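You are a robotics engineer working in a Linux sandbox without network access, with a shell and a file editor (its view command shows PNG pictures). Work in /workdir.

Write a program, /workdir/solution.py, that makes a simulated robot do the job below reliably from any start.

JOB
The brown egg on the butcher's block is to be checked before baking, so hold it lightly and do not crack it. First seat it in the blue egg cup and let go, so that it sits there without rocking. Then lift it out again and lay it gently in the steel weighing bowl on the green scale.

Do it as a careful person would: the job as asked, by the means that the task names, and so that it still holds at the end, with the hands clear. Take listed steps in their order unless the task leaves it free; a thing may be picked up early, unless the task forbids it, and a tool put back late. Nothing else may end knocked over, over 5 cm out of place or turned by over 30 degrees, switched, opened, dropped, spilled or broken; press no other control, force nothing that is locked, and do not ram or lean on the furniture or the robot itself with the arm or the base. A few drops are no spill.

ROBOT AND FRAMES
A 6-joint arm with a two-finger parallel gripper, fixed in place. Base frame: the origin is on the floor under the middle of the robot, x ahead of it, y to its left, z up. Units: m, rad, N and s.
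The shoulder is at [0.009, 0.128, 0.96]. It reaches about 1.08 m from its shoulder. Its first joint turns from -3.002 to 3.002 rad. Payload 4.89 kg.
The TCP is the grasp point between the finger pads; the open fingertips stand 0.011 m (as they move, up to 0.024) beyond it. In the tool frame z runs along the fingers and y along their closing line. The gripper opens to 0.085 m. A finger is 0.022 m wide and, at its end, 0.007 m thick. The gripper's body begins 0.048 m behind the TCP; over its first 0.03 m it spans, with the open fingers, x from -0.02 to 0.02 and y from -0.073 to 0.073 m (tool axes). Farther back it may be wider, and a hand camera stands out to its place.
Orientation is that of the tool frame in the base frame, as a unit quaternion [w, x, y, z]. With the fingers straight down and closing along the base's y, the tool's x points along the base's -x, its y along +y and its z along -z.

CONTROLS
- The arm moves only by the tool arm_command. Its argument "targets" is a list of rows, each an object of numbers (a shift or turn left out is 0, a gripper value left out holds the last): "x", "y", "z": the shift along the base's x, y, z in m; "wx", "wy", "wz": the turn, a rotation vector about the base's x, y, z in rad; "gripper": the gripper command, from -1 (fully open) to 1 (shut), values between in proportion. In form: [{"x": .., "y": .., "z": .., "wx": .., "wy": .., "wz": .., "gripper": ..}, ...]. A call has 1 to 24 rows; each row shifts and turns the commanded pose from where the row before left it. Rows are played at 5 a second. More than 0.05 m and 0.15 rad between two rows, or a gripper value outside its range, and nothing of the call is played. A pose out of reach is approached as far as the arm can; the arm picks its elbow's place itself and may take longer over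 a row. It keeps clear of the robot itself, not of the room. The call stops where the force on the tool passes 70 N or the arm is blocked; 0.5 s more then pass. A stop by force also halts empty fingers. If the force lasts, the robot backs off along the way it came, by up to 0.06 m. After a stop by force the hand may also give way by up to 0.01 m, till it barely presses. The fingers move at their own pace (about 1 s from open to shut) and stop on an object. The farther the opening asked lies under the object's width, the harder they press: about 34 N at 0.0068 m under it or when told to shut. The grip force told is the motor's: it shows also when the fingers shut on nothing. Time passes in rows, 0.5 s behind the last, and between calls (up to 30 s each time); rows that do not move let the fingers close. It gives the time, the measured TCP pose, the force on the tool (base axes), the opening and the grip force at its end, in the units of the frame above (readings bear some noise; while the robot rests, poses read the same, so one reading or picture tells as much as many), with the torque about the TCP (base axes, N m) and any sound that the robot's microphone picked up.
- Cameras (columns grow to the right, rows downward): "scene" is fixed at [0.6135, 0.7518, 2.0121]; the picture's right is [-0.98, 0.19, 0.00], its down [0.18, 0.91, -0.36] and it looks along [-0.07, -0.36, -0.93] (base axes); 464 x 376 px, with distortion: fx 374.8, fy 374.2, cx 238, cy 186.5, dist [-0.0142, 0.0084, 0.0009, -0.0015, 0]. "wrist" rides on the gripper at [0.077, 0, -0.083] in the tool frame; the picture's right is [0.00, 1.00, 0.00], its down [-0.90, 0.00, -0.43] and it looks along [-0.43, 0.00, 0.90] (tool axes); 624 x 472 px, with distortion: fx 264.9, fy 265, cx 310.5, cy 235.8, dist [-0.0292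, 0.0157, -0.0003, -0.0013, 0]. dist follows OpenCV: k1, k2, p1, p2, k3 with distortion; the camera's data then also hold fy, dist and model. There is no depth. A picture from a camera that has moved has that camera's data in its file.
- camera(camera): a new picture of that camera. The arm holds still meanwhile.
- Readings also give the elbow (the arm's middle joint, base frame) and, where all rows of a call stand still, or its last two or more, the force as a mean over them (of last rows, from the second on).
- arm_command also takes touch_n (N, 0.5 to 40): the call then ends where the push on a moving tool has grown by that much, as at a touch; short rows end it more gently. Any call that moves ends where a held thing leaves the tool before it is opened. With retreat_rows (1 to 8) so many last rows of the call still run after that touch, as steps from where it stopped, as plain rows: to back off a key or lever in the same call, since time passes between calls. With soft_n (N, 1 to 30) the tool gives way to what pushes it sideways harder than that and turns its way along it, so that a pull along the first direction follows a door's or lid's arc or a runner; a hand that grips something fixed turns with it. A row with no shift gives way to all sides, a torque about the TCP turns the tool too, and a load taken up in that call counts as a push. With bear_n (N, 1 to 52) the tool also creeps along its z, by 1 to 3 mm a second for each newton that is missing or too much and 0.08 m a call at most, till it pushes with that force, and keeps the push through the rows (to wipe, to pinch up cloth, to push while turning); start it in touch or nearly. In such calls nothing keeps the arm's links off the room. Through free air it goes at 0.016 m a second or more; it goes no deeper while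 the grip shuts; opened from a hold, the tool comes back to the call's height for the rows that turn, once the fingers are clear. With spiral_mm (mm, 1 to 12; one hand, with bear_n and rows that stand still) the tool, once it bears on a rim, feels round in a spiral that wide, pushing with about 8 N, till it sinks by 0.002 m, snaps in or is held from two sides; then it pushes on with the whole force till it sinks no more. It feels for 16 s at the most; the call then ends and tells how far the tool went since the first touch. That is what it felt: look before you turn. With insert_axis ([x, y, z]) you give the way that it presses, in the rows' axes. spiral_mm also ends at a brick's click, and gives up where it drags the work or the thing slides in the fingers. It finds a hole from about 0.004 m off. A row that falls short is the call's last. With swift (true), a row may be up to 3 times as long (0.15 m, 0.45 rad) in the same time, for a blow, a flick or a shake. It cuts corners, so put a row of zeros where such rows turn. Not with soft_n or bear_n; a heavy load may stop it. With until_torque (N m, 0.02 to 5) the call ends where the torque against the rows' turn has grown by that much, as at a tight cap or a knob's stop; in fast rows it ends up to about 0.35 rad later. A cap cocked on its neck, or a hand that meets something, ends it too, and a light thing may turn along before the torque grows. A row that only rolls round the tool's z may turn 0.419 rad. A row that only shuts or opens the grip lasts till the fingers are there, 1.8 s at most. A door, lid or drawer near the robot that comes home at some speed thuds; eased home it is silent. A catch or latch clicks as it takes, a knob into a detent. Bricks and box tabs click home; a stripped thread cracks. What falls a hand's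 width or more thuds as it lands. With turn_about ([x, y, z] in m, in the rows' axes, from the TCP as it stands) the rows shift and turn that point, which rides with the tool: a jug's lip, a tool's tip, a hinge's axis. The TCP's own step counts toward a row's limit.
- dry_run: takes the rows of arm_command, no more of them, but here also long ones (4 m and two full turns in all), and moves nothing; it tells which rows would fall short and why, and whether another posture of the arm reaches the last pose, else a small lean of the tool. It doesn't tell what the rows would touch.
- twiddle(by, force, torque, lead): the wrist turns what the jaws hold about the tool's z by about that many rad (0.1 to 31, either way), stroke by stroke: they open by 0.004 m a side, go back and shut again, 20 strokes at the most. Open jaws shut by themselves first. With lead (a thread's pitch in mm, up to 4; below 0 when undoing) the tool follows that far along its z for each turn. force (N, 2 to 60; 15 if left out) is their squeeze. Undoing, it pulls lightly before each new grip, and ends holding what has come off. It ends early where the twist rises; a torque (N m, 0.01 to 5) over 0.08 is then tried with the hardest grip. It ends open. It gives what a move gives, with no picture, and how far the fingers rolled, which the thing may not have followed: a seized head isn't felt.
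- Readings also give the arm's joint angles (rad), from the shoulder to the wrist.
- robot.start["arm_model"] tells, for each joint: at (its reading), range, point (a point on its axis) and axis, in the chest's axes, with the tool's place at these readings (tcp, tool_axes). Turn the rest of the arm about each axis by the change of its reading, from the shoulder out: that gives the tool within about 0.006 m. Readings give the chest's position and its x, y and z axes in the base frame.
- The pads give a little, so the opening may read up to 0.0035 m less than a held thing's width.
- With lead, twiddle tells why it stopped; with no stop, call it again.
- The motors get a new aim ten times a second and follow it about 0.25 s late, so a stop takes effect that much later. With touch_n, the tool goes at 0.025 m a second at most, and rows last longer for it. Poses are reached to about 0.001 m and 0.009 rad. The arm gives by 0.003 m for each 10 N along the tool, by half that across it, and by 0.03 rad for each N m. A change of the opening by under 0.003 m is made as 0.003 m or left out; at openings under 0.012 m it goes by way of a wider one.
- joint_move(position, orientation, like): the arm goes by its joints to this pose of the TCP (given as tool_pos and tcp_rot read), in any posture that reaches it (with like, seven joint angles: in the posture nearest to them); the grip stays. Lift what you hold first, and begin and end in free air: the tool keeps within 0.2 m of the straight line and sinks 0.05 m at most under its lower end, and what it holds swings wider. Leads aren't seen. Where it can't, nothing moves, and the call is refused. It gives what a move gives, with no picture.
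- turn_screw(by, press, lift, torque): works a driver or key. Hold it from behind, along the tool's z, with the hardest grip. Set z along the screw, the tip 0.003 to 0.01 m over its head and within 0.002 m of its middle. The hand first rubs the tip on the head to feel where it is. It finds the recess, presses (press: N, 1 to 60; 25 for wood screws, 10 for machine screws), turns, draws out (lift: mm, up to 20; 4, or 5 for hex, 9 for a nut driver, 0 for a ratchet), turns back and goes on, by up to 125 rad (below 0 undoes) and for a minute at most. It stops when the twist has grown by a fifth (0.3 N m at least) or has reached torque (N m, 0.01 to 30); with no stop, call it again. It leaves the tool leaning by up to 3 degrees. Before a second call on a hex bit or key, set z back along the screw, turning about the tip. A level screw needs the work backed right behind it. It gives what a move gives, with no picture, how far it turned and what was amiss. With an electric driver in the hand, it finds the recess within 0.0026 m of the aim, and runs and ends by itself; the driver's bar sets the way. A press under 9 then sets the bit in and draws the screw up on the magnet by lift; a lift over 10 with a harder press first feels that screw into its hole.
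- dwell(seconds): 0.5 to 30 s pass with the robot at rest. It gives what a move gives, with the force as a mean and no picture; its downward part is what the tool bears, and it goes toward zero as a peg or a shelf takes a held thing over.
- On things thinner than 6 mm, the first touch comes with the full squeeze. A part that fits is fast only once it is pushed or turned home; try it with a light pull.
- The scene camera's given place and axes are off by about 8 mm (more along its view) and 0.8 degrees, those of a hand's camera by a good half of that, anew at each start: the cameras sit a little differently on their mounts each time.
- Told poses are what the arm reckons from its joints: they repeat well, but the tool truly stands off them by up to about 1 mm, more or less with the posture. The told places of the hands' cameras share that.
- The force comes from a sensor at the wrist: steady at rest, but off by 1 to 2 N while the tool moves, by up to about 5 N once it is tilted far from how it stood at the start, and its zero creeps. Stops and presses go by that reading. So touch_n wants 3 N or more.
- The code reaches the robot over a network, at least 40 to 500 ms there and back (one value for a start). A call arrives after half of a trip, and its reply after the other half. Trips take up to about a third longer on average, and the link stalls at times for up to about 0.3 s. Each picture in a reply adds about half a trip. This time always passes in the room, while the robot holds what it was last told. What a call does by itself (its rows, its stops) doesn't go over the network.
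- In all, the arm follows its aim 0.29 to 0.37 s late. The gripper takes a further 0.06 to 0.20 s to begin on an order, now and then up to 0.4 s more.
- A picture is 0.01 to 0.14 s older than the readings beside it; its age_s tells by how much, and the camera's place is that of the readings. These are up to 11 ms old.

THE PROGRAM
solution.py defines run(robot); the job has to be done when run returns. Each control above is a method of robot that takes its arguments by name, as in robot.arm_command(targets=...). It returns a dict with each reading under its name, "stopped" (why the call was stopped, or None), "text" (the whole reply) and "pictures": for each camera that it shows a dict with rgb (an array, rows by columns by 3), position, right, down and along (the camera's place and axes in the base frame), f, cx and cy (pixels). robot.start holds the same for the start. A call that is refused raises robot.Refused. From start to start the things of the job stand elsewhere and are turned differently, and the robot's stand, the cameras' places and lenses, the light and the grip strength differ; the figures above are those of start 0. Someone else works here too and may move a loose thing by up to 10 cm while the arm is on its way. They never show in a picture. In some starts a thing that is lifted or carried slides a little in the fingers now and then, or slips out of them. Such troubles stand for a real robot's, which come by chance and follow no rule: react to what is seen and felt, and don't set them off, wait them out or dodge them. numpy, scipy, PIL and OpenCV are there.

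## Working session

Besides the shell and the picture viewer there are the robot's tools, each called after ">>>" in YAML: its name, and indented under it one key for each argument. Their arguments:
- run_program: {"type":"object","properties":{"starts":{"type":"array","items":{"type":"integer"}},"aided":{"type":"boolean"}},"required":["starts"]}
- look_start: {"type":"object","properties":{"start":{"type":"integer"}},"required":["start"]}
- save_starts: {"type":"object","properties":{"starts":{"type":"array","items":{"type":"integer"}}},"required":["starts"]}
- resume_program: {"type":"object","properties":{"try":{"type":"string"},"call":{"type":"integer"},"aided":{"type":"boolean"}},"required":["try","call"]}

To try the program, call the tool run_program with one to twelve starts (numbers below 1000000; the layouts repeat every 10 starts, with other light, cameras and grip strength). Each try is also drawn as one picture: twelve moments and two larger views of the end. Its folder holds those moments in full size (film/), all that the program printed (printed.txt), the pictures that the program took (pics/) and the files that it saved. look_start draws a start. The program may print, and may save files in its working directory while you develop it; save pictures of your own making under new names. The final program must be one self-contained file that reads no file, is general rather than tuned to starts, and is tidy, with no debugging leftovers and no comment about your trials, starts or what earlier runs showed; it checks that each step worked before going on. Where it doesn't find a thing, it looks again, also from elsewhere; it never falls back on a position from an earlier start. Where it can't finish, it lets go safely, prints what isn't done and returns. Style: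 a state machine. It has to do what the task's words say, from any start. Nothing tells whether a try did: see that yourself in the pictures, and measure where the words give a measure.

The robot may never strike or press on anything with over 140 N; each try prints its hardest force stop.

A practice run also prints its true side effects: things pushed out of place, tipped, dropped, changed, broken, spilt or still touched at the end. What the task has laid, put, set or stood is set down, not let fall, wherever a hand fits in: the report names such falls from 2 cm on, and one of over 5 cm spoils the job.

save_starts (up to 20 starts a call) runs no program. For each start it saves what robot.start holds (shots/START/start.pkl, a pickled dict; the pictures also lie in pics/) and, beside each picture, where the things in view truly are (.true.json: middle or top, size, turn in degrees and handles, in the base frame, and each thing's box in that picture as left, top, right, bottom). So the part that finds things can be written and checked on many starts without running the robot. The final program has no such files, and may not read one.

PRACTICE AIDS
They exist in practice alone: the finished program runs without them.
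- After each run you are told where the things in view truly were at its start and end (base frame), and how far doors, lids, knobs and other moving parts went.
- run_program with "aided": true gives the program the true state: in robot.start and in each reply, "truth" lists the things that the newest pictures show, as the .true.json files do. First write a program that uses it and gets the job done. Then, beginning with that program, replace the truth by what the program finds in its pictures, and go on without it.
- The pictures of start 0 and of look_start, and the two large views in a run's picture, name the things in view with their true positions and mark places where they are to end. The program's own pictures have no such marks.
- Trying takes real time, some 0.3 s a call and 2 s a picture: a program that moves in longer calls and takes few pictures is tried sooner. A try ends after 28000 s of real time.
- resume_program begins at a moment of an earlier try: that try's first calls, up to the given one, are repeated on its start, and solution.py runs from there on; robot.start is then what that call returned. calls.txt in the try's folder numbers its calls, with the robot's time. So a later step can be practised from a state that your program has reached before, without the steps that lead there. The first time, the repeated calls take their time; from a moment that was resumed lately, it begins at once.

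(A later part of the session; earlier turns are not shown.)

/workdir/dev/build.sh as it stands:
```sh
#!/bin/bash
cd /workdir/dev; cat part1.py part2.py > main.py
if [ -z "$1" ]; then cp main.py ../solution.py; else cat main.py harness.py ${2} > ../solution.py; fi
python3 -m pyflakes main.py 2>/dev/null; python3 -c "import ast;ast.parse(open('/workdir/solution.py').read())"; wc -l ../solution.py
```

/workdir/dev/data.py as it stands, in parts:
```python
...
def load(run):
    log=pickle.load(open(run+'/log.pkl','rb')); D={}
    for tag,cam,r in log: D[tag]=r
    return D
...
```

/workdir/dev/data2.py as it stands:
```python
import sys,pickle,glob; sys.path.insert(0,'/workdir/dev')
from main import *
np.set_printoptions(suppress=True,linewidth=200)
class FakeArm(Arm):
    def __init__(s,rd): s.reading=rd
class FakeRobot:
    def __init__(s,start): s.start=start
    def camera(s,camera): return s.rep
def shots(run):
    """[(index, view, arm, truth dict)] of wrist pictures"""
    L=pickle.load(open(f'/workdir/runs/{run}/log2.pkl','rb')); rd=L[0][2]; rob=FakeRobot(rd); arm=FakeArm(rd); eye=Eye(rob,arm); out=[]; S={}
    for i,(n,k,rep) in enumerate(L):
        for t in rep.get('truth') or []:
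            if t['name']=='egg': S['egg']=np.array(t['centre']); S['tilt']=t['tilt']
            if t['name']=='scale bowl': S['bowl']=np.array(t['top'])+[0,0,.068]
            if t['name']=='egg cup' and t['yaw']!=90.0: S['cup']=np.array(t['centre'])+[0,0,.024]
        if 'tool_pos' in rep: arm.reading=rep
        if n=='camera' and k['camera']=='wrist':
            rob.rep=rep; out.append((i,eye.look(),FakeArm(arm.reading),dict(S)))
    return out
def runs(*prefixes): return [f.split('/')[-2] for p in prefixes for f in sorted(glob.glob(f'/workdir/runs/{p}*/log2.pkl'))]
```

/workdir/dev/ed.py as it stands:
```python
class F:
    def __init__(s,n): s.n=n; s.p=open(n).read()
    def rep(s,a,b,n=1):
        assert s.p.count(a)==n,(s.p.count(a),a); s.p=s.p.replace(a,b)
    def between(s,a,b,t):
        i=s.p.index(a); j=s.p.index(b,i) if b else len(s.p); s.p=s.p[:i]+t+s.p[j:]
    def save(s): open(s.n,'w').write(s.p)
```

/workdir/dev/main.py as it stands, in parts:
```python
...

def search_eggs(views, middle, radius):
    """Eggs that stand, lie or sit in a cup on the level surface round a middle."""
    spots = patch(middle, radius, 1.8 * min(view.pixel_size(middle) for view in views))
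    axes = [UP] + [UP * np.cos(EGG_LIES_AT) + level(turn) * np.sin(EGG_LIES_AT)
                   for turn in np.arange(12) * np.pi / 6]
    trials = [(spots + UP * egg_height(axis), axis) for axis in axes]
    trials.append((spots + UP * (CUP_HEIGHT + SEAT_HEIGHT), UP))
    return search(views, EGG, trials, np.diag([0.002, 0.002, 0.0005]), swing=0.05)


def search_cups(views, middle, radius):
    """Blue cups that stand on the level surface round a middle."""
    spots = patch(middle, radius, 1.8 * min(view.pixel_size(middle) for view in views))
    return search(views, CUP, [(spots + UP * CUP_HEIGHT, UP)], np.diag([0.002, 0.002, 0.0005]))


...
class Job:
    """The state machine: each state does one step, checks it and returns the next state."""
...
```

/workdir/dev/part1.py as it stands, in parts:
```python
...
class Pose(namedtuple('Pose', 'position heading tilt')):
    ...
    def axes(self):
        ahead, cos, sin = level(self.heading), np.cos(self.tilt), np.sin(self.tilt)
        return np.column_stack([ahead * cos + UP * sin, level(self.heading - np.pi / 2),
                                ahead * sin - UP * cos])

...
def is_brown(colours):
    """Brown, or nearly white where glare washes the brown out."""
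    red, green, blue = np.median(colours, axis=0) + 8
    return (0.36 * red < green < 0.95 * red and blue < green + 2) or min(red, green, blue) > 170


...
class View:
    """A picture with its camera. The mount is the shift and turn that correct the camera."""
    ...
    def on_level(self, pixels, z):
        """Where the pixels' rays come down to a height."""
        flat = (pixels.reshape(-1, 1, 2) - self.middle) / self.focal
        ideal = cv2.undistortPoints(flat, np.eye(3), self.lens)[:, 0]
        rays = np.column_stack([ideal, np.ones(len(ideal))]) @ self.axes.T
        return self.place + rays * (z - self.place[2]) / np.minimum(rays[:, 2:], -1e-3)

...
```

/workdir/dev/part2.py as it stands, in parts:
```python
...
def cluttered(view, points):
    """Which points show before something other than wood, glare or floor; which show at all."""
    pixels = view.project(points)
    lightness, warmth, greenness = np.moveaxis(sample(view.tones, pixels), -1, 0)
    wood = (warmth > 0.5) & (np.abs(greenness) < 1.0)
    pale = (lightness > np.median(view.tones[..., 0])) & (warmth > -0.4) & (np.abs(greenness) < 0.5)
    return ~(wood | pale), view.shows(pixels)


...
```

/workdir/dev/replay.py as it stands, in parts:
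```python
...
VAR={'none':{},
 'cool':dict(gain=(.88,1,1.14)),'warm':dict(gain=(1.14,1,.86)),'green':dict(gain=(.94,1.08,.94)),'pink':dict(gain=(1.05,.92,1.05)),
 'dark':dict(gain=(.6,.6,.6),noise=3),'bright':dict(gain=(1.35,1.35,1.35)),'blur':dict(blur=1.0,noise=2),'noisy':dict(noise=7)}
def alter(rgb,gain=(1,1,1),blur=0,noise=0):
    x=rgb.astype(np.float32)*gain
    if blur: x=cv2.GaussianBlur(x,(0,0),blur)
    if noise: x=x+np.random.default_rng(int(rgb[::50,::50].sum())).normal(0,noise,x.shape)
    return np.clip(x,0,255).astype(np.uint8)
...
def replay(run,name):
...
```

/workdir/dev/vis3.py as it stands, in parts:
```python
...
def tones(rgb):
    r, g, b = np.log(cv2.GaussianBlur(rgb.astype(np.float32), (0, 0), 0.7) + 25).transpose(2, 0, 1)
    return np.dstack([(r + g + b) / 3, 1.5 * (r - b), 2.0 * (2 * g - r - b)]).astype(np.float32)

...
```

```bash
cat /tmp/r1.txt /tmp/r2.txt | sort -k2,2 -s | cut -c6-220
```

```text
1200 blur bf 0.74/2 cf 0.93/2 ef 0.74/1 ew 0.74/2 em 0.86/1 cs 0.93/2 bl 0.69/1 ok
250007 blur bf 0.71/2 cf 0.89/3 ef 0.73/1 ew 0.67/3 em 0.74/3 cs 0.94/3 bl 0.66/2 ok
31411 blur bf 0.77/1 cf 0.90/2 ef 0.82/1 ew 0.77/2 em 0.80/2 cs 0.96/2 bl 0.65/2 ok
4416 blur bf 0.77/1 cf 0.96/1 ef 0.71/1 ew 0.79/1 em 0.72/2 cs 0.96/1 bl 0.65/1 ok
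5502 blur bf 0.80/1 cf 0.95/2 ef 0.69/1 ew 0.76/1 em 0.74/2 cs 0.96/1 bl 0.66/1 ok
618 blur bf 0.83/1 cf 0.91/1 ef 0.76/1 ew 0.72/2 em 0.72/5 cs 0.91/1 bl 0.65/0 ok
77003 blur bf 0.76/2 cf 0.87/2 ef 0.73/2 ew 0.71/2 em 0.77/3 cs 0.95/1 bl 0.64/2 ok
804 blur bf 0.79/2 cf 0.92/2 ef 0.88/0 ew 0.68/1 em 0.75/3 cs 0.94/1 bl 0.68/1 ok
90015 blur bf 0.74/2 cf 0.89/2 DIV other pose at 24: 0.314 0.49
999999 blur bf 0.77/1 cf 0.95/1 ef 0.75/1 ew 0.73/2 em 0.80/3 cs 0.95/1 bl 0.66/1 ok
1200 bright bf 0.79/2 cf 0.94/2 ef 0.75/1 ew 0.81/2 em 0.87/1 cs 0.95/2 bl 0.67/1 ok
250007 bright bf 0.76/2 cf 0.89/3 ef 0.77/1 ew 0.72/3 em 0.77/3 cs 0.95/3 bl 0.64/2 ok
31411 bright bf 0.82/1 cf 0.93/2 ef 0.88/1 ew 0.83/2 em 0.86/2 cs 0.94/2 bl 0.70/2 ok
4416 bright bf 0.81/1 cf 0.96/1 ef 0.80/1 ew 0.85/1 em 0.77/1 cs 0.96/1 bl 0.64/1 ok
5502 bright bf 0.81/1 cf 0.96/2 ef 0.73/1 ew 0.80/1 em 0.75/2 cs 0.96/1 bl 0.65/1 ok
618 bright bf 0.87/1 cf 0.94/1 ef 0.83/1 ew 0.80/2 em 0.81/6 cs 0.92/2 bl 0.71/1 ok
77003 bright bf 0.84/2 cf 0.93/2 ef 0.84/1 ew 0.78/1 em 0.83/3 cs 0.95/2 bl 0.66/2 ok
804 bright bf 0.83/2 cf 0.94/2 ef 0.92/1 ew 0.75/1 em 0.79/3 cs 0.94/2 bl 0.66/1 ok
90015 bright bf 0.78/3 cf 0.90/2 ef 0.72/1 ew 0.81/1 em 0.86/1 cs 0.95/2 bl 0.67/2 ok
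999999 bright bf 0.80/1 cf 0.96/1 ef 0.81/1 ew 0.82/2 em 0.84/3 cs 0.95/1 bl 0.66/1 ok
1200 cool bf 0.80/2 cf 0.94/2 ef 0.79/1 ew 0.82/2 em 0.88/2 cs 0.94/2 bl 0.72/1 ok
250007 cool bf 0.75/2 cf 0.89/3 ef 0.77/1 ew 0.72/3 em 0.77/3 cs 0.94/3 bl 0.68/2 ok
31411 cool bf 0.82/1 cf 0.93/2 ef 0.87/1 ew 0.83/2 em 0.86/1 cs 0.97/2 bl 0.70/2 ok
4416 cool bf 0.80/1 cf 0.96/1 ef 0.79/1 ew 0.85/1 em 0.77/1 cs 0.97/1 bl 0.65/1 ok
5502 cool bf 0.81/1 cf 0.96/2 ef 0.73/1 ew 0.80/1 em 0.77/2 cs 0.96/1 bl 0.68/1 ok
618 cool bf 0.87/1 cf 0.94/1 ef 0.82/1 ew 0.80/2 em 0.81/6 cs 0.95/1 bl 0.72/1 ok
77003 cool bf 0.84/2 cf 0.93/2 ef 0.84/2 ew 0.77/1 em 0.83/3 cs 0.97/1 bl 0.69/2 ok
804 cool bf 0.83/2 cf 0.94/2 ef 0.92/0 ew 0.75/2 em 0.79/3 cs 0.95/1 bl 0.72/1 ok
90015 cool bf 0.78/3 cf 0.90/1 DIV other pose at 24: 0.314 0.49
999999 cool bf 0.80/1 cf 0.96/1 ef 0.80/1 ew 0.82/2 em 0.84/3 cs 0.96/1 bl 0.68/1 ok
1200 dark  DIV other pose at 18: 0.290 0.13
250007 dark  DIV other pose at 19: 0.498 0.48
31411 dark bf 0.63/1 cf 0.78/2 ef 0.71/1 ew 0.59/2 em 0.63/2 cs 0.91/2 bl 0.56/2 ok
4416 dark bf 0.64/1 cf 0.92/1 DIV other pose at 23: 0.444 0.67
5502 dark bf 0.70/2 cf 0.90/2 DIV other pose at 23: 0.615 0.86
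618 dark bf 0.72/1 cf 0.82/1 ef 0.64/1 ew 0.52/2 cs 0.82/1 bl 0.56/0 ok
77003 dark bf 0.62/2 cf 0.77/2 DIV other pose at 24: 0.471 0.69
804 dark bf 0.68/1 cf 0.84/2 ef 0.77/0 ew 0.56/1 cs 0.88/0 em 0.64/2 bl 0.58/1 ok
90015 dark bf 0.63/3 cf 0.81/1 DIV other pose at 24: 0.495 0.45
999999 dark bf 0.64/1 cf 0.88/1 ef 0.64/1 ew 0.61/1 em 0.66/3 cs 0.91/1 bl 0.57/1 ok
1200 green bf 0.79/2 cf 0.94/2 ef 0.79/1 ew 0.81/2 em 0.86/1 cs 0.94/2 bl 0.72/1 ok
250007 green bf 0.76/2 cf 0.90/3 ef 0.77/1 ew 0.72/3 em 0.78/3 cs 0.94/3 bl 0.68/2 ok
31411 green bf 0.82/1 cf 0.93/2 ef 0.88/1 ew 0.84/2 em 0.85/1 cs 0.97/2 bl 0.70/2 ok
4416 green bf 0.81/1 cf 0.96/1 ef 0.80/1 ew 0.85/1 em 0.77/3 cs 0.96/1 bl 0.65/1 ok
5502 green bf 0.81/1 cf 0.95/2 ef 0.74/1 ew 0.80/1 em 0.77/2 cs 0.96/1 bl 0.69/1 ok
618 green bf 0.87/1 cf 0.94/1 ef 0.84/1 ew 0.80/2 em 0.80/5 cs 0.92/1 bl 0.71/1 ok
77003 green bf 0.85/2 cf 0.93/2 ef 0.84/2 ew 0.80/1 em 0.82/2 cs 0.97/1 bl 0.69/2 ok
804 green bf 0.83/2 cf 0.94/2 ef 0.92/0 ew 0.76/1 em 0.80/2 cs 0.94/2 bl 0.72/1 ok
90015 green bf 0.78/3 DIV other pose at 19: 0.324 0.22
999999 green bf 0.81/1 cf 0.96/1 ef 0.82/1 ew 0.82/2 em 0.83/3 cs 0.95/1 bl 0.68/1 ok
1200 noisy  DIV other pose at 18: 0.290 0.13
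250007 noisy  DIV other pose at 19: 0.498 0.48
31411 noisy  DIV other pose at 18: 0.296 0.21
4416 noisy  DIV other pose at 18: 0.455 0.73
5502 noisy bf 0.63/2 cf 0.86/2 DIV other pose at 23: 0.615 0.86
618 noisy bf 0.63/1 cf 0.74/1 DIV other pose at 23: 0.555 0.57
77003 noisy  DIV other pose at 19: 0.304 0.12
804 noisy  DIV other pose at 19: 0.331 0.17
90015 noisy  DIV other pose at 19: 0.579 0.61
999999 noisy  DIV other pose at 18: 0.433 0.57
1200 pink bf 0.79/2 cf 0.94/1 ef 0.80/1 ew 0.82/2 em 0.87/2 cs 0.95/1 bl 0.72/1 ok
250007 pink bf 0.76/2 cf 0.90/3 ef 0.77/1 ew 0.72/3 em 0.78/3 cs 0.95/3 bl 0.68/2 ok
31411 pink bf 0.82/1 cf 0.93/2 ef 0.87/1 ew 0.85/1 DIV other pose at 35: 0.038 1.05
4416 pink bf 0.81/1 cf 0.96/1 ef 0.80/1 ew 0.84/1 em 0.78/1 cs 0.97/1 bl 0.65/1 ok
5502 pink bf 0.81/1 cf 0.96/2 ef 0.74/1 ew 0.80/1 em 0.77/2 cs 0.96/1 bl 0.69/1 ok
618 pink bf 0.87/1 cf 0.94/1 ef 0.84/1 ew 0.80/2 em 0.81/6 cs 0.93/2 bl 0.72/1 ok
77003 pink bf 0.84/2 cf 0.93/2 ef 0.85/2 ew 0.77/1 em 0.83/2 cs 0.95/2 bl 0.69/2 ok
804 pink bf 0.83/2 cf 0.94/1 ef 0.92/0 ew 0.76/2 em 0.79/3 cs 0.94/2 bl 0.72/1 ok
90015 pink bf 0.77/3 cf 0.91/2 ef 0.73/1 ew 0.81/1 em 0.86/1 cs 0.95/2 bl 0.67/2 ok
999999 pink bf 0.81/1 cf 0.96/1 ef 0.81/1 ew 0.82/2 em 0.84/3 cs 0.96/1 bl 0.68/1 ok
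1200 warm bf 0.79/2 cf 0.94/2 ef 0.80/0 ew 0.82/2 em 0.86/1 cs 0.95/1 bl 0.73/1 ok
250007 warm bf 0.76/2 cf 0.90/3 ef 0.78/1 ew 0.73/3 em 0.78/3 cs 0.95/3 bl 0.68/2 ok
31411 warm bf 0.82/1 cf 0.94/2 ef 0.89/1 ew 0.84/2 em 0.85/1 cs 0.94/2 bl 0.71/2 ok
4416 warm bf 0.81/1 cf 0.95/1 ef 0.81/1 ew 0.84/1 em 0.78/1 cs 0.96/1 bl 0.66/1 ok
5502 warm bf 0.82/1 cf 0.96/2 ef 0.75/1 ew 0.81/1 em 0.78/2 cs 0.96/1 bl 0.69/1 ok
618 warm bf 0.87/1 cf 0.94/1 ef 0.86/1 ew 0.80/2 em 0.80/5 cs 0.92/2 bl 0.72/1 ok
77003 warm bf 0.85/2 cf 0.93/2 ef 0.85/2 ew 0.78/1 em 0.82/2 cs 0.96/1 bl 0.70/2 ok
804 warm bf 0.83/1 cf 0.94/2 ef 0.92/0 ew 0.76/2 em 0.80/2 cs 0.93/2 bl 0.72/1 ok
90015 warm bf 0.78/3 cf 0.92/2 ef 0.74/1 ew 0.81/1 em 0.86/1 cs 0.95/2 bl 0.68/2 ok
999999 warm bf 0.81/1 cf 0.96/1 ef 0.83/1 ew 0.82/2 em 0.83/3 cs 0.96/1 bl 0.68/1 ok
```

>>> save_starts:
  starts: [300,301,302,303,304,305,306,307,308,309,310,311,312,313,314,315,316,317,318,319]

```text
shots/300: start.pkl, pics/000_scene.true.json, pics/000_wrist.true.json
shots/301: start.pkl, pics/000_scene.true.json, pics/000_wrist.true.json
shots/302: start.pkl, pics/000_scene.true.json, pics/000_wrist.true.json
shots/303: start.pkl, pics/000_scene.true.json, pics/000_wrist.true.json
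shots/304: start.pkl, pics/000_scene.true.json, pics/000_wrist.true.json
shots/305: start.pkl, pics/000_scene.true.json, pics/000_wrist.true.json
shots/306: start.pkl, pics/000_scene.true.json, pics/000_wrist.true.json
shots/307: start.pkl, pics/000_scene.true.json, pics/000_wrist.true.json
shots/308: start.pkl, pics/000_scene.true.json, pics/000_wrist.true.json
shots/309: start.pkl, pics/000_scene.true.json, pics/000_wrist.true.json
shots/310: start.pkl, pics/000_scene.true.json, pics/000_wrist.true.json
shots/311: start.pkl, pics/000_scene.true.json, pics/000_wrist.true.json
shots/312: start.pkl, pics/000_scene.true.json, pics/000_wrist.true.json
shots/313: start.pkl, pics/000_scene.true.json, pics/000_wrist.true.json
shots/314: start.pkl, pics/000_scene.true.json, pics/000_wrist.true.json
shots/315: start.pkl, pics/000_scene.true.json, pics/000_wrist.true.json
shots/316: start.pkl, pics/000_scene.true.json, pics/000_wrist.true.json
shots/317: start.pkl, pics/000_scene.true.json, pics/000_wrist.true.json
shots/318: start.pkl, pics/000_scene.true.json, pics/000_wrist.true.json
shots/319: start.pkl, pics/000_scene.true.json, pics/000_wrist.true.json
```

>>> save_starts:
  starts: [320,321,322,323,324,325,326,327,328,329,330,331,332,333,334,335,336,337,338,339]

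```text
shots/320: start.pkl, pics/000_scene.true.json, pics/000_wrist.true.json
shots/321: start.pkl, pics/000_scene.true.json, pics/000_wrist.true.json
shots/322: start.pkl, pics/000_scene.true.json, pics/000_wrist.true.json
shots/323: start.pkl, pics/000_scene.true.json, pics/000_wrist.true.json
shots/324: start.pkl, pics/000_scene.true.json, pics/000_wrist.true.json
shots/325: start.pkl, pics/000_scene.true.json, pics/000_wrist.true.json
shots/326: start.pkl, pics/000_scene.true.json, pics/000_wrist.true.json
shots/327: start.pkl, pics/000_scene.true.json, pics/000_wrist.true.json
shots/328: start.pkl, pics/000_scene.true.json, pics/000_wrist.true.json
shots/329: start.pkl, pics/000_scene.true.json, pics/000_wrist.true.json
shots/330: start.pkl, pics/000_scene.true.json, pics/000_wrist.true.json
shots/331: start.pkl, pics/000_scene.true.json, pics/000_wrist.true.json
shots/332: start.pkl, pics/000_scene.true.json, pics/000_wrist.true.json
shots/333: start.pkl, pics/000_scene.true.json, pics/000_wrist.true.json
shots/334: start.pkl, pics/000_scene.true.json, pics/000_wrist.true.json
shots/335: start.pkl, pics/000_scene.true.json, pics/000_wrist.true.json
shots/336: start.pkl, pics/000_scene.true.json, pics/000_wrist.true.json
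shots/337: start.pkl, pics/000_scene.true.json, pics/000_wrist.true.json
shots/338: start.pkl, pics/000_scene.true.json, pics/000_wrist.true.json
shots/339: start.pkl, pics/000_scene.true.json, pics/000_wrist.true.json
```

>>> save_starts:
  starts: [340,341,342,343,344,345,346,347,348,349,350,351,352,353,354,355,356,357,358,359]

```text
shots/340: start.pkl, pics/000_scene.true.json, pics/000_wrist.true.json
shots/341: start.pkl, pics/000_scene.true.json, pics/000_wrist.true.json
shots/342: start.pkl, pics/000_scene.true.json, pics/000_wrist.true.json
shots/343: start.pkl, pics/000_scene.true.json, pics/000_wrist.true.json
shots/344: start.pkl, pics/000_scene.true.json, pics/000_wrist.true.json
shots/345: start.pkl, pics/000_scene.true.json, pics/000_wrist.true.json
shots/346: start.pkl, pics/000_scene.true.json, pics/000_wrist.true.json
shots/347: start.pkl, pics/000_scene.true.json, pics/000_wrist.true.json
shots/348: start.pkl, pics/000_scene.true.json, pics/000_wrist.true.json
shots/349: start.pkl, pics/000_scene.true.json, pics/000_wrist.true.json
shots/350: start.pkl, pics/000_scene.true.json, pics/000_wrist.true.json
shots/351: start.pkl, pics/000_scene.true.json, pics/000_wrist.true.json
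shots/352: start.pkl, pics/000_scene.true.json, pics/000_wrist.true.json
shots/353: start.pkl, pics/000_scene.true.json, pics/000_wrist.true.json
shots/354: start.pkl, pics/000_scene.true.json, pics/000_wrist.true.json
shots/355: start.pkl, pics/000_scene.true.json, pics/000_wrist.true.json
shots/356: start.pkl, pics/000_scene.true.json, pics/000_wrist.true.json
shots/357: start.pkl, pics/000_scene.true.json, pics/000_wrist.true.json
shots/358: start.pkl, pics/000_scene.true.json, pics/000_wrist.true.json
shots/359: start.pkl, pics/000_scene.true.json, pics/000_wrist.true.json
```

>>> save_starts:
  starts: [360,361,362,363,364,365,366,367,368,369,370,371,372,373,374,375,376,377,378,379]

```text
shots/360: start.pkl, pics/000_scene.true.json, pics/000_wrist.true.json
shots/361: start.pkl, pics/000_scene.true.json, pics/000_wrist.true.json
shots/362: start.pkl, pics/000_scene.true.json, pics/000_wrist.true.json
shots/363: start.pkl, pics/000_scene.true.json, pics/000_wrist.true.json
shots/364: start.pkl, pics/000_scene.true.json, pics/000_wrist.true.json
shots/365: start.pkl, pics/000_scene.true.json, pics/000_wrist.true.json
shots/366: start.pkl, pics/000_scene.true.json, pics/000_wrist.true.json
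shots/367: start.pkl, pics/000_scene.true.json, pics/000_wrist.true.json
shots/368: start.pkl, pics/000_scene.true.json, pics/000_wrist.true.json
shots/369: start.pkl, pics/000_scene.true.json, pics/000_wrist.true.json
shots/370: start.pkl, pics/000_scene.true.json, pics/000_wrist.true.json
shots/371: start.pkl, pics/000_scene.true.json, pics/000_wrist.true.json
shots/372: start.pkl, pics/000_scene.true.json, pics/000_wrist.true.json
shots/373: start.pkl, pics/000_scene.true.json, pics/000_wrist.true.json
shots/374: start.pkl, pics/000_scene.true.json, pics/000_wrist.true.json
shots/375: start.pkl, pics/000_scene.true.json, pics/000_wrist.true.json
shots/376: start.pkl, pics/000_scene.true.json, pics/000_wrist.true.json
shots/377: start.pkl, pics/000_scene.true.json, pics/000_wrist.true.json
shots/378: start.pkl, pics/000_scene.true.json, pics/000_wrist.true.json
shots/379: start.pkl, pics/000_scene.true.json, pics/000_wrist.true.json
```

```bash
cd /workdir/dev; cat > t_grain.py <<'EOF'
from data2 import *
import os
K=np.array([[1,-2,1],[-2,4,-2],[1,-2,1]],np.float32)/6
def grain(rgb):
    x=rgb.astype(np.float32); g=x.mean(2); c=x[...,1]-(x[...,0]+x[...,2])/2
    m=lambda a: np.sqrt(np.mean(np.sort(cv2.filter2D(a,-1,K).ravel()**2)[:int(a.size*.8)]))*1.51
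    return m(g)*np.sqrt(3),m(c)/np.sqrt(1.5)
def stats(rgb):
    med=np.median(rgb.reshape(-1,3),0); mean=rgb.reshape(-1,3).mean(0)
    g=cv2.GaussianBlur(rgb.mean(2).astype(np.float32),(0,0),.7); g2=cv2.GaussianBlur(g,(0,0),2)
    e=lambda a: np.percentile(np.hypot(*np.gradient(a)),99.5)
    return [*grain(rgb),mean.mean(),mean[0]/mean[2],mean[1]*2/(mean[0]+mean[2]),e(g)/e(g2)]
if __name__=='__main__':
    R={}
    for s in range(300,380): R[s]=stats(pickle.load(open(f'/workdir/shots/{s}/start.pkl','rb'))['pictures']['wrist']['rgb'])
    X=np.array(list(R.values())); ids=np.array(list(R))
    for k,n in enumerate('lumgrain chromagrain bright r/b green sharp'.split()):
        o=np.argsort(X[:,k]); print(n,np.percentile(X[:,k],[0,10,50,90,100]).round(2),'low',ids[o[:4]],'high',ids[o[-4:]])
    for run in runs('012','014'):
        L=pickle.load(open(f'/workdir/runs/{run}/log2.pkl','rb')); print(run,np.round(stats(L[0][2]['pictures']['wrist']['rgb']),2))
    from replay import alter,VAR
    for n in ('dark','noisy','blur','cool'): print(n,np.round(stats(alter(L[0][2]['pictures']['wrist']['rgb'],**VAR[n])),2))
EOF
python3 t_grain.py
```

```text
lumgrain [0.59 0.74 1.17 1.91 2.34] low [308 339 313 317] high [363 307 338 314]
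chromagrain [0.32 0.33 0.38 0.54 0.58] low [313 337 339 308] high [327 338 361 354]
bright [ 67.89  75.97  88.52 100.8  120.62] low [329 347 324 301] high [372 371 304 366]
r/b [1.22 1.28 1.45 1.61 1.84] low [323 319 336 379] high [318 301 329 364]
green [0.9  0.96 0.99 1.01 1.02] low [364 347 303 329] high [374 358 346 336]
sharp [1.57 1.7  1.91 2.17 2.33] low [323 308 364 312] high [334 347 329 314]
012_start60 [ 2.36  0.58 98.03  1.38  0.98  2.09]
012_start61 [ 1.53  0.48 75.5   1.26  0.98  1.87]
012_start64 [  1.37   0.32 112.67   1.32   1.     2.25]
012_start66 [ 1.95  0.5  83.91  1.5   0.97  2.21]
012_start67 [ 1.79  0.55 76.04  1.39  0.98  1.72]
012_start68 [ 1.25  0.38 85.69  1.46  0.98  1.97]
012_start69 [ 0.93  0.36 85.91  1.41  0.99  1.79]
014_start1200 [ 1.25  0.34 94.4   1.42  0.99  2.1 ]
014_start250007 [ 2.09  0.59 81.87  1.17  1.01  1.95]
014_start31411 [ 1.32  0.45 88.54  1.52  0.97  1.69]
014_start4416 [  1.78   0.47 102.23   1.32   1.01   2.06]
014_start5502 [  1.99   0.56 100.39   1.34   0.99   1.92]
014_start618 [ 1.01  0.38 88.82  1.64  0.98  1.76]
014_start77003 [ 0.84  0.34 80.05  1.35  0.98  1.87]
014_start804 [  1.52   0.47 106.53   1.49   1.01   1.8 ]
014_start90015 [  1.77   0.45 102.88   1.07   1.04   2.13]
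014_start999999 [ 1.56  0.46 86.6   1.54  0.98  1.95]
dark [ 3.14  2.96 51.52  1.54  0.98  1.94]
noisy [ 7.05  6.82 86.28  1.54  0.98  1.94]
blur [ 2.03  2.02 86.1   1.54  0.98  1.57]
cool [ 1.58  0.48 85.24  1.19  1.01  1.95]
```

```bash
cd /workdir/dev; sed -i 's/normal(0,noise,x.shape)/normal(0,noise,x.shape[:2]+(1,))/; s/noise=3)/noise=1)/; s/blur=1.0,noise=2/blur=1.0,noise=1/; s/dict(noise=7)/dict(noise=2)/' replay.py
cat > t_div.py <<'EOF'
from replay import *
import main
def spy(name):
    f=getattr(main,name)
    def g(views,mid,r):
        L=f(views,mid,r); print(name,len(views),[(round(float(b.score),2),b.centre.round(3).tolist()) for b in L[:3]],file=sys.stderr); return L
    setattr(main,name,g)
spy('search_eggs'); spy('search_cups')
f0=Job.crowding
def cr(self,poses,t):
    c=f0(self,poses,t); print('crowd',len(c),c[:12].round(2),file=sys.stderr); return c
Job.crowding=cr
for v in sys.argv[2:]: replay(sys.argv[1],v)
EOF
python3 t_div.py 014_start90015 none cool green blur 2>&1 | cut -c1-200
```

```text
search_cups 4 [(0.85, [0.97, 0.084, 0.966])]
crowd 12 [0.4 0.4 0.6 0.4 0.2 0.4 0.4 0.6 0.2 0.4 0.2 0.2]
search_cups 1 [(0.91, [0.971, 0.085, 0.967])]
search_eggs 4 [(0.7, [0.88, 0.324, 0.947]), (0.65, [0.885, 0.327, 0.94]), (0.63, [0.884, 0.329, 0.94])]
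crowd 12 [0.2 0.  0.  0.2 0.2 0.  0.  0.2 0.  0.4 0.  0. ]
search_eggs 1 [(0.73, [0.88, 0.326, 0.947]), (0.54, [0.876, 0.323, 0.94]), (0.49, [0.881, 0.333, 0.94])]
crowd 120 [0.2 0.  0.  0.  0.  0.  0.  0.  0.  0.  0.  0. ]
crowd 99 [0.  0.  0.  0.  0.  0.2 0.  0.  0.  0.  0.  0.2]
search_cups 1 [(0.95, [0.971, 0.085, 0.966])]
crowd 52 [0.  0.  0.  0.  0.  0.2 0.  0.  0.  0.  0.  0.2]
search_eggs 1 [(0.93, [0.48, 0.655, 1.16]), (0.77, [0.481, 0.655, 1.16]), (0.76, [0.481, 0.655, 1.16])]
search_eggs 1 [(0.94, [0.48, 0.655, 1.16]), (0.79, [0.481, 0.656, 1.16]), (0.78, [0.482, 0.654, 1.159])]
start90015 none bf 0.78/3 cf 0.91/2 ef 0.73/1 ew 0.81/1 em 0.86/1 cs 0.95/2 bl 0.68/2 ok
search_cups 4 [(0.85, [0.97, 0.084, 0.966]), (0.31, [0.781, -0.078, 0.967])]
crowd 12 [0.4 0.4 0.8 0.4 0.2 0.6 0.4 0.4 0.2 0.4 0.2 0.4]
search_cups 1 [(0.9, [0.971, 0.085, 0.967]), (0.32, [0.963, -0.055, 0.967]), (0.24, [1.067, 0.056, 0.967])]
search_eggs 4 [(0.68, [0.88, 0.324, 0.948]), (0.64, [0.885, 0.326, 0.94]), (0.63, [0.884, 0.327, 0.94])]
crowd 12 [0.2 0.  0.  0.2 0.2 0.  0.  0.2 0.2 0.4 0.  0. ]
search_eggs 1 [(0.52, [0.876, 0.323, 0.94]), (0.46, [0.875, 0.326, 0.94]), (0.45, [0.859, 0.319, 0.94])]
crowd 12 [0.  0.  0.2 0.6 0.  0.  0.  0.8 0.2 0.  0.  0.8]
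start90015 cool bf 0.78/3 cf 0.90/1 DIV other pose at 24: 0.314 0.49
search_cups 4 [(0.85, [0.97, 0.084, 0.966])]
crowd 12 [1.8 2.  2.8 2.6 1.8 2.6 2.6 2.8 1.8 2.2 2.6 2.6]
start90015 green bf 0.78/3 DIV other pose at 19: 0.324 0.22
search_cups 4 [(0.85, [0.97, 0.084, 0.966])]
crowd 12 [0.4 0.2 0.6 0.4 0.2 0.4 0.4 0.6 0.2 0.2 0.2 0.2]
search_cups 1 [(0.92, [0.971, 0.085, 0.967])]
search_eggs 4 [(0.67, [0.88, 0.324, 0.947]), (0.65, [0.884, 0.325, 0.94]), (0.63, [0.885, 0.327, 0.94])]
crowd 12 [0.  0.  0.  0.2 0.2 0.  0.  0.2 0.  0.4 0.  0. ]
search_eggs 1 [(0.71, [0.88, 0.326, 0.947]), (0.51, [0.854, 0.315, 0.947]), (0.5, [0.859, 0.32, 0.94])]
crowd 120 [0.2 0.  0.  0.  0.  0.  0.  0.  0.  0.  0.  0. ]
crowd 100 [0.  0.  0.  0.  0.  0.2 0.  0.  0.  0.  0.  0.2]
search_cups 1 [(0.96, [0.971, 0.085, 0.966])]
crowd 52 [0.  0.  0.2 0.  0.  0.2 0.  0.  0.  0.  0.  0.2]
search_eggs 1 [(0.95, [0.48, 0.655, 1.16]), (0.85, [0.481, 0.656, 1.16]), (0.81, [0.48, 0.655, 1.16])]
search_eggs 1 [(0.96, [0.48, 0.654, 1.16]), (0.85, [0.481, 0.656, 1.16]), (0.82, [0.48, 0.655, 1.16])]
start90015 blur bf 0.81/2 cf 0.92/2 ef 0.71/1 ew 0.83/1 em 0.87/2 cs 0.96/2 bl 0.69/2 ok
```

```bash
cd /workdir/dev; cat > /tmp/e3.py <<'EOF'
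import sys; sys.path.insert(0,'/workdir/dev')
from ed import F
f=F('part1.py')
f.rep("(0.36 * red < green < 0.95 * red and blue < green + 2)","(0.36 * red < green < red and blue < green + 2)")
f.save()
f=F('part2.py')
f.rep("""    wood = (warmth > 0.5) & (np.abs(greenness) < 1.0)
    pale = (lightness > np.median(view.tones[..., 0])) & (warmth > -0.4) & (np.abs(greenness) < 0.5)
""","""    usual_lightness, _, usual_greenness = np.median(view.tones[view.shown > 0], axis=0)
    tint = np.abs(greenness - usual_greenness)
    wood = (warmth > 0.5) & (tint < 1.0)
    pale = (lightness > 0.95 * usual_lightness) & (warmth > -0.4) & (tint < 0.5)
""")
f.save()
EOF
cp part2.py /tmp/part2_before.py; cp main.py /tmp/main_before.py; python3 /tmp/e3.py; ./build.sh h
cat > t_cl2.py <<'EOF'
from replay import *
import importlib.util
sp=importlib.util.spec_from_file_location('old','/tmp/main_before.py'); old=importlib.util.module_from_spec(sp); sp.loader.exec_module(old)
rows=[]
for run,k,var in (('014_start90015',3,'none'),('014_start90015',3,'green'),('014_start250007',3,'none'),('014_start618',6,'none'),('014_start804',2,'pink')):
    v=shots(run)[k][1]; pic=dict(rgb=alter(v.rgb,**VAR[var]),f=v.focal[0],cx=v.middle[0],cy=v.middle[1],position=v.place,right=v.axes[:,0],down=v.axes[:,1],along=v.axes[:,2])
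    w=View(pic); w.shown=v.shown
    px=np.stack(np.meshgrid(np.arange(0.,624,2),np.arange(0.,472,2)),-1); pts=w.on_level(px,.92).reshape(px.shape[:2]+(3,))
    ims=[w.rgb[::2,::2]]
    for fn in (old.cluttered,cluttered):
        c,s=fn(w,pts); im=w.rgb[::2,::2].copy(); im[c&s]=(255,0,255); ims.append(im)
    print(np.median(w.tones[...,0]),np.median(w.tones[w.shown>0],0))
    rows.append(np.hstack(ims))
cv2.imwrite('/tmp/a.png',np.vstack(rows)[...,::-1])
EOF
python3 t_cl2.py
```

```text
1168 ../solution.py
4.8658886 [4.9579964  0.15624762 0.1385727 ]
4.850122 [4.9421906  0.15399349 0.59010077]
4.671317 [4.788219   0.39338565 0.04329205]
4.619299 [ 4.7376723   0.72359276 -0.07587433]
4.862807 [ 4.9718313  0.5057677 -0.3643031]
```

View /tmp/a.png

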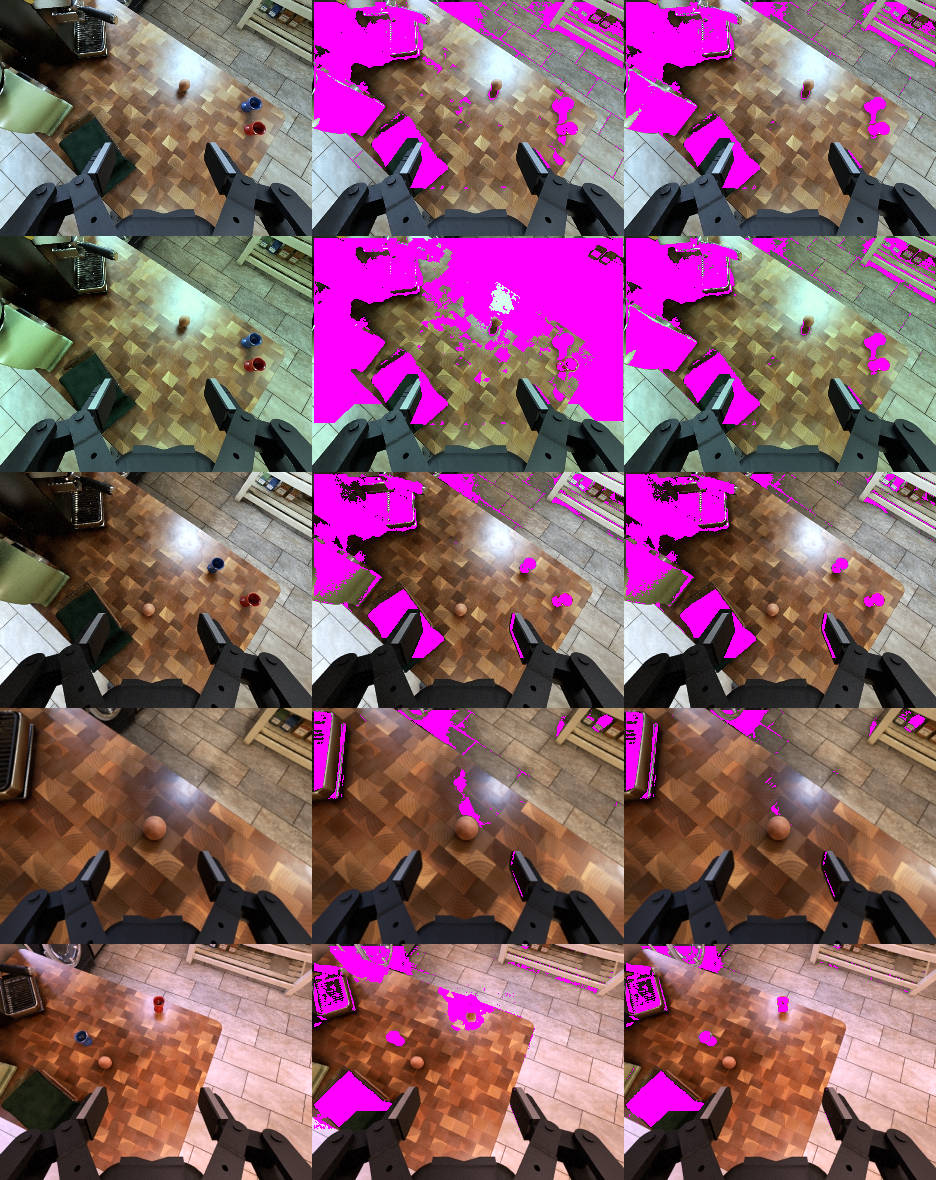

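```bash
cd /workdir/dev; export OMP_NUM_THREADS=1 OPENBLAS_NUM_THREADS=1; python3 replay.py 014 cool dark green > /tmp/r1.txt 2>&1 & python3 replay.py 014 none noisy pink > /tmp/r2.txt 2>&1; wait; cat /tmp/r1.txt /tmp/r2.txt | sort -k2,2 -s | cut -c6-200 | grep -E "DIV|dark|noisy|Not|Error"; cat /tmp/r1.txt /tmp/r2.txt | grep -c " ok$"
```

```text
1200 dark bf 0.79/2 cf 0.94/1 ef 0.80/1 ew 0.81/2 em 0.86/1 cs 0.94/1 bl 0.71/1 ok
250007 dark bf 0.76/2 cf 0.90/2 ef 0.77/1 ew 0.71/3 em 0.77/3 cs 0.94/3 bl 0.67/2 ok
31411 dark bf 0.82/1 cf 0.93/2 ef 0.88/1 ew 0.83/2 em 0.84/1 cs 0.97/2 bl 0.70/2 ok
4416 dark bf 0.81/1 cf 0.96/1 ef 0.80/1 ew 0.84/1 em 0.77/1 cs 0.96/1 bl 0.65/1 ok
5502 dark bf 0.82/2 cf 0.96/2 ef 0.74/1 ew 0.79/1 em 0.76/2 cs 0.96/1 bl 0.69/1 ok
618 dark bf 0.86/1 cf 0.94/1 ef 0.85/1 ew 0.78/2 em 0.78/5 cs 0.95/1 bl 0.71/1 ok
77003 dark bf 0.83/2 cf 0.92/2 ef 0.84/1 ew 0.78/1 em 0.82/2 cs 0.96/1 bl 0.68/2 ok
804 dark bf 0.83/2 cf 0.94/1 ef 0.91/0 ew 0.76/1 em 0.79/2 cs 0.95/1 bl 0.72/1 ok
90015 dark bf 0.77/3 cf 0.91/2 ef 0.72/1 ew 0.80/1 em 0.86/1 cs 0.95/2 bl 0.67/2 ok
999999 dark bf 0.81/1 cf 0.96/1 ef 0.82/1 ew 0.81/2 em 0.83/3 cs 0.95/1 bl 0.68/1 ok
1200 noisy bf 0.79/2 cf 0.94/1 ef 0.80/1 ew 0.81/2 em 0.86/1 cs 0.94/1 bl 0.72/1 ok
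250007 noisy bf 0.76/2 cf 0.90/2 ef 0.77/1 ew 0.72/3 em 0.77/3 cs 0.95/3 bl 0.67/2 ok
31411 noisy bf 0.82/1 cf 0.93/2 ef 0.88/1 ew 0.83/2 em 0.86/2 cs 0.97/2 bl 0.70/2 ok
4416 noisy bf 0.81/1 cf 0.96/1 ef 0.80/1 ew 0.85/1 em 0.77/1 cs 0.96/1 bl 0.65/1 ok
5502 noisy bf 0.82/1 cf 0.96/2 ef 0.73/1 ew 0.80/1 em 0.77/2 cs 0.96/1 bl 0.69/1 ok
618 noisy bf 0.86/1 cf 0.94/1 ef 0.84/1 ew 0.79/2 em 0.80/5 cs 0.92/1 bl 0.71/1 ok
77003 noisy bf 0.84/2 cf 0.93/2 ef 0.84/2 ew 0.77/1 em 0.82/2 cs 0.96/1 bl 0.69/2 ok
804 noisy bf 0.82/1 cf 0.94/2 ef 0.91/0 ew 0.75/2 em 0.80/2 cs 0.94/2 bl 0.72/1 ok
90015 noisy bf 0.78/3 cf 0.91/2 ef 0.72/1 ew 0.81/1 em 0.86/1 cs 0.95/2 bl 0.68/2 ok
999999 noisy bf 0.81/1 cf 0.96/1 ef 0.82/1 ew 0.82/2 em 0.83/3 cs 0.95/1 bl 0.68/1 ok
60
```

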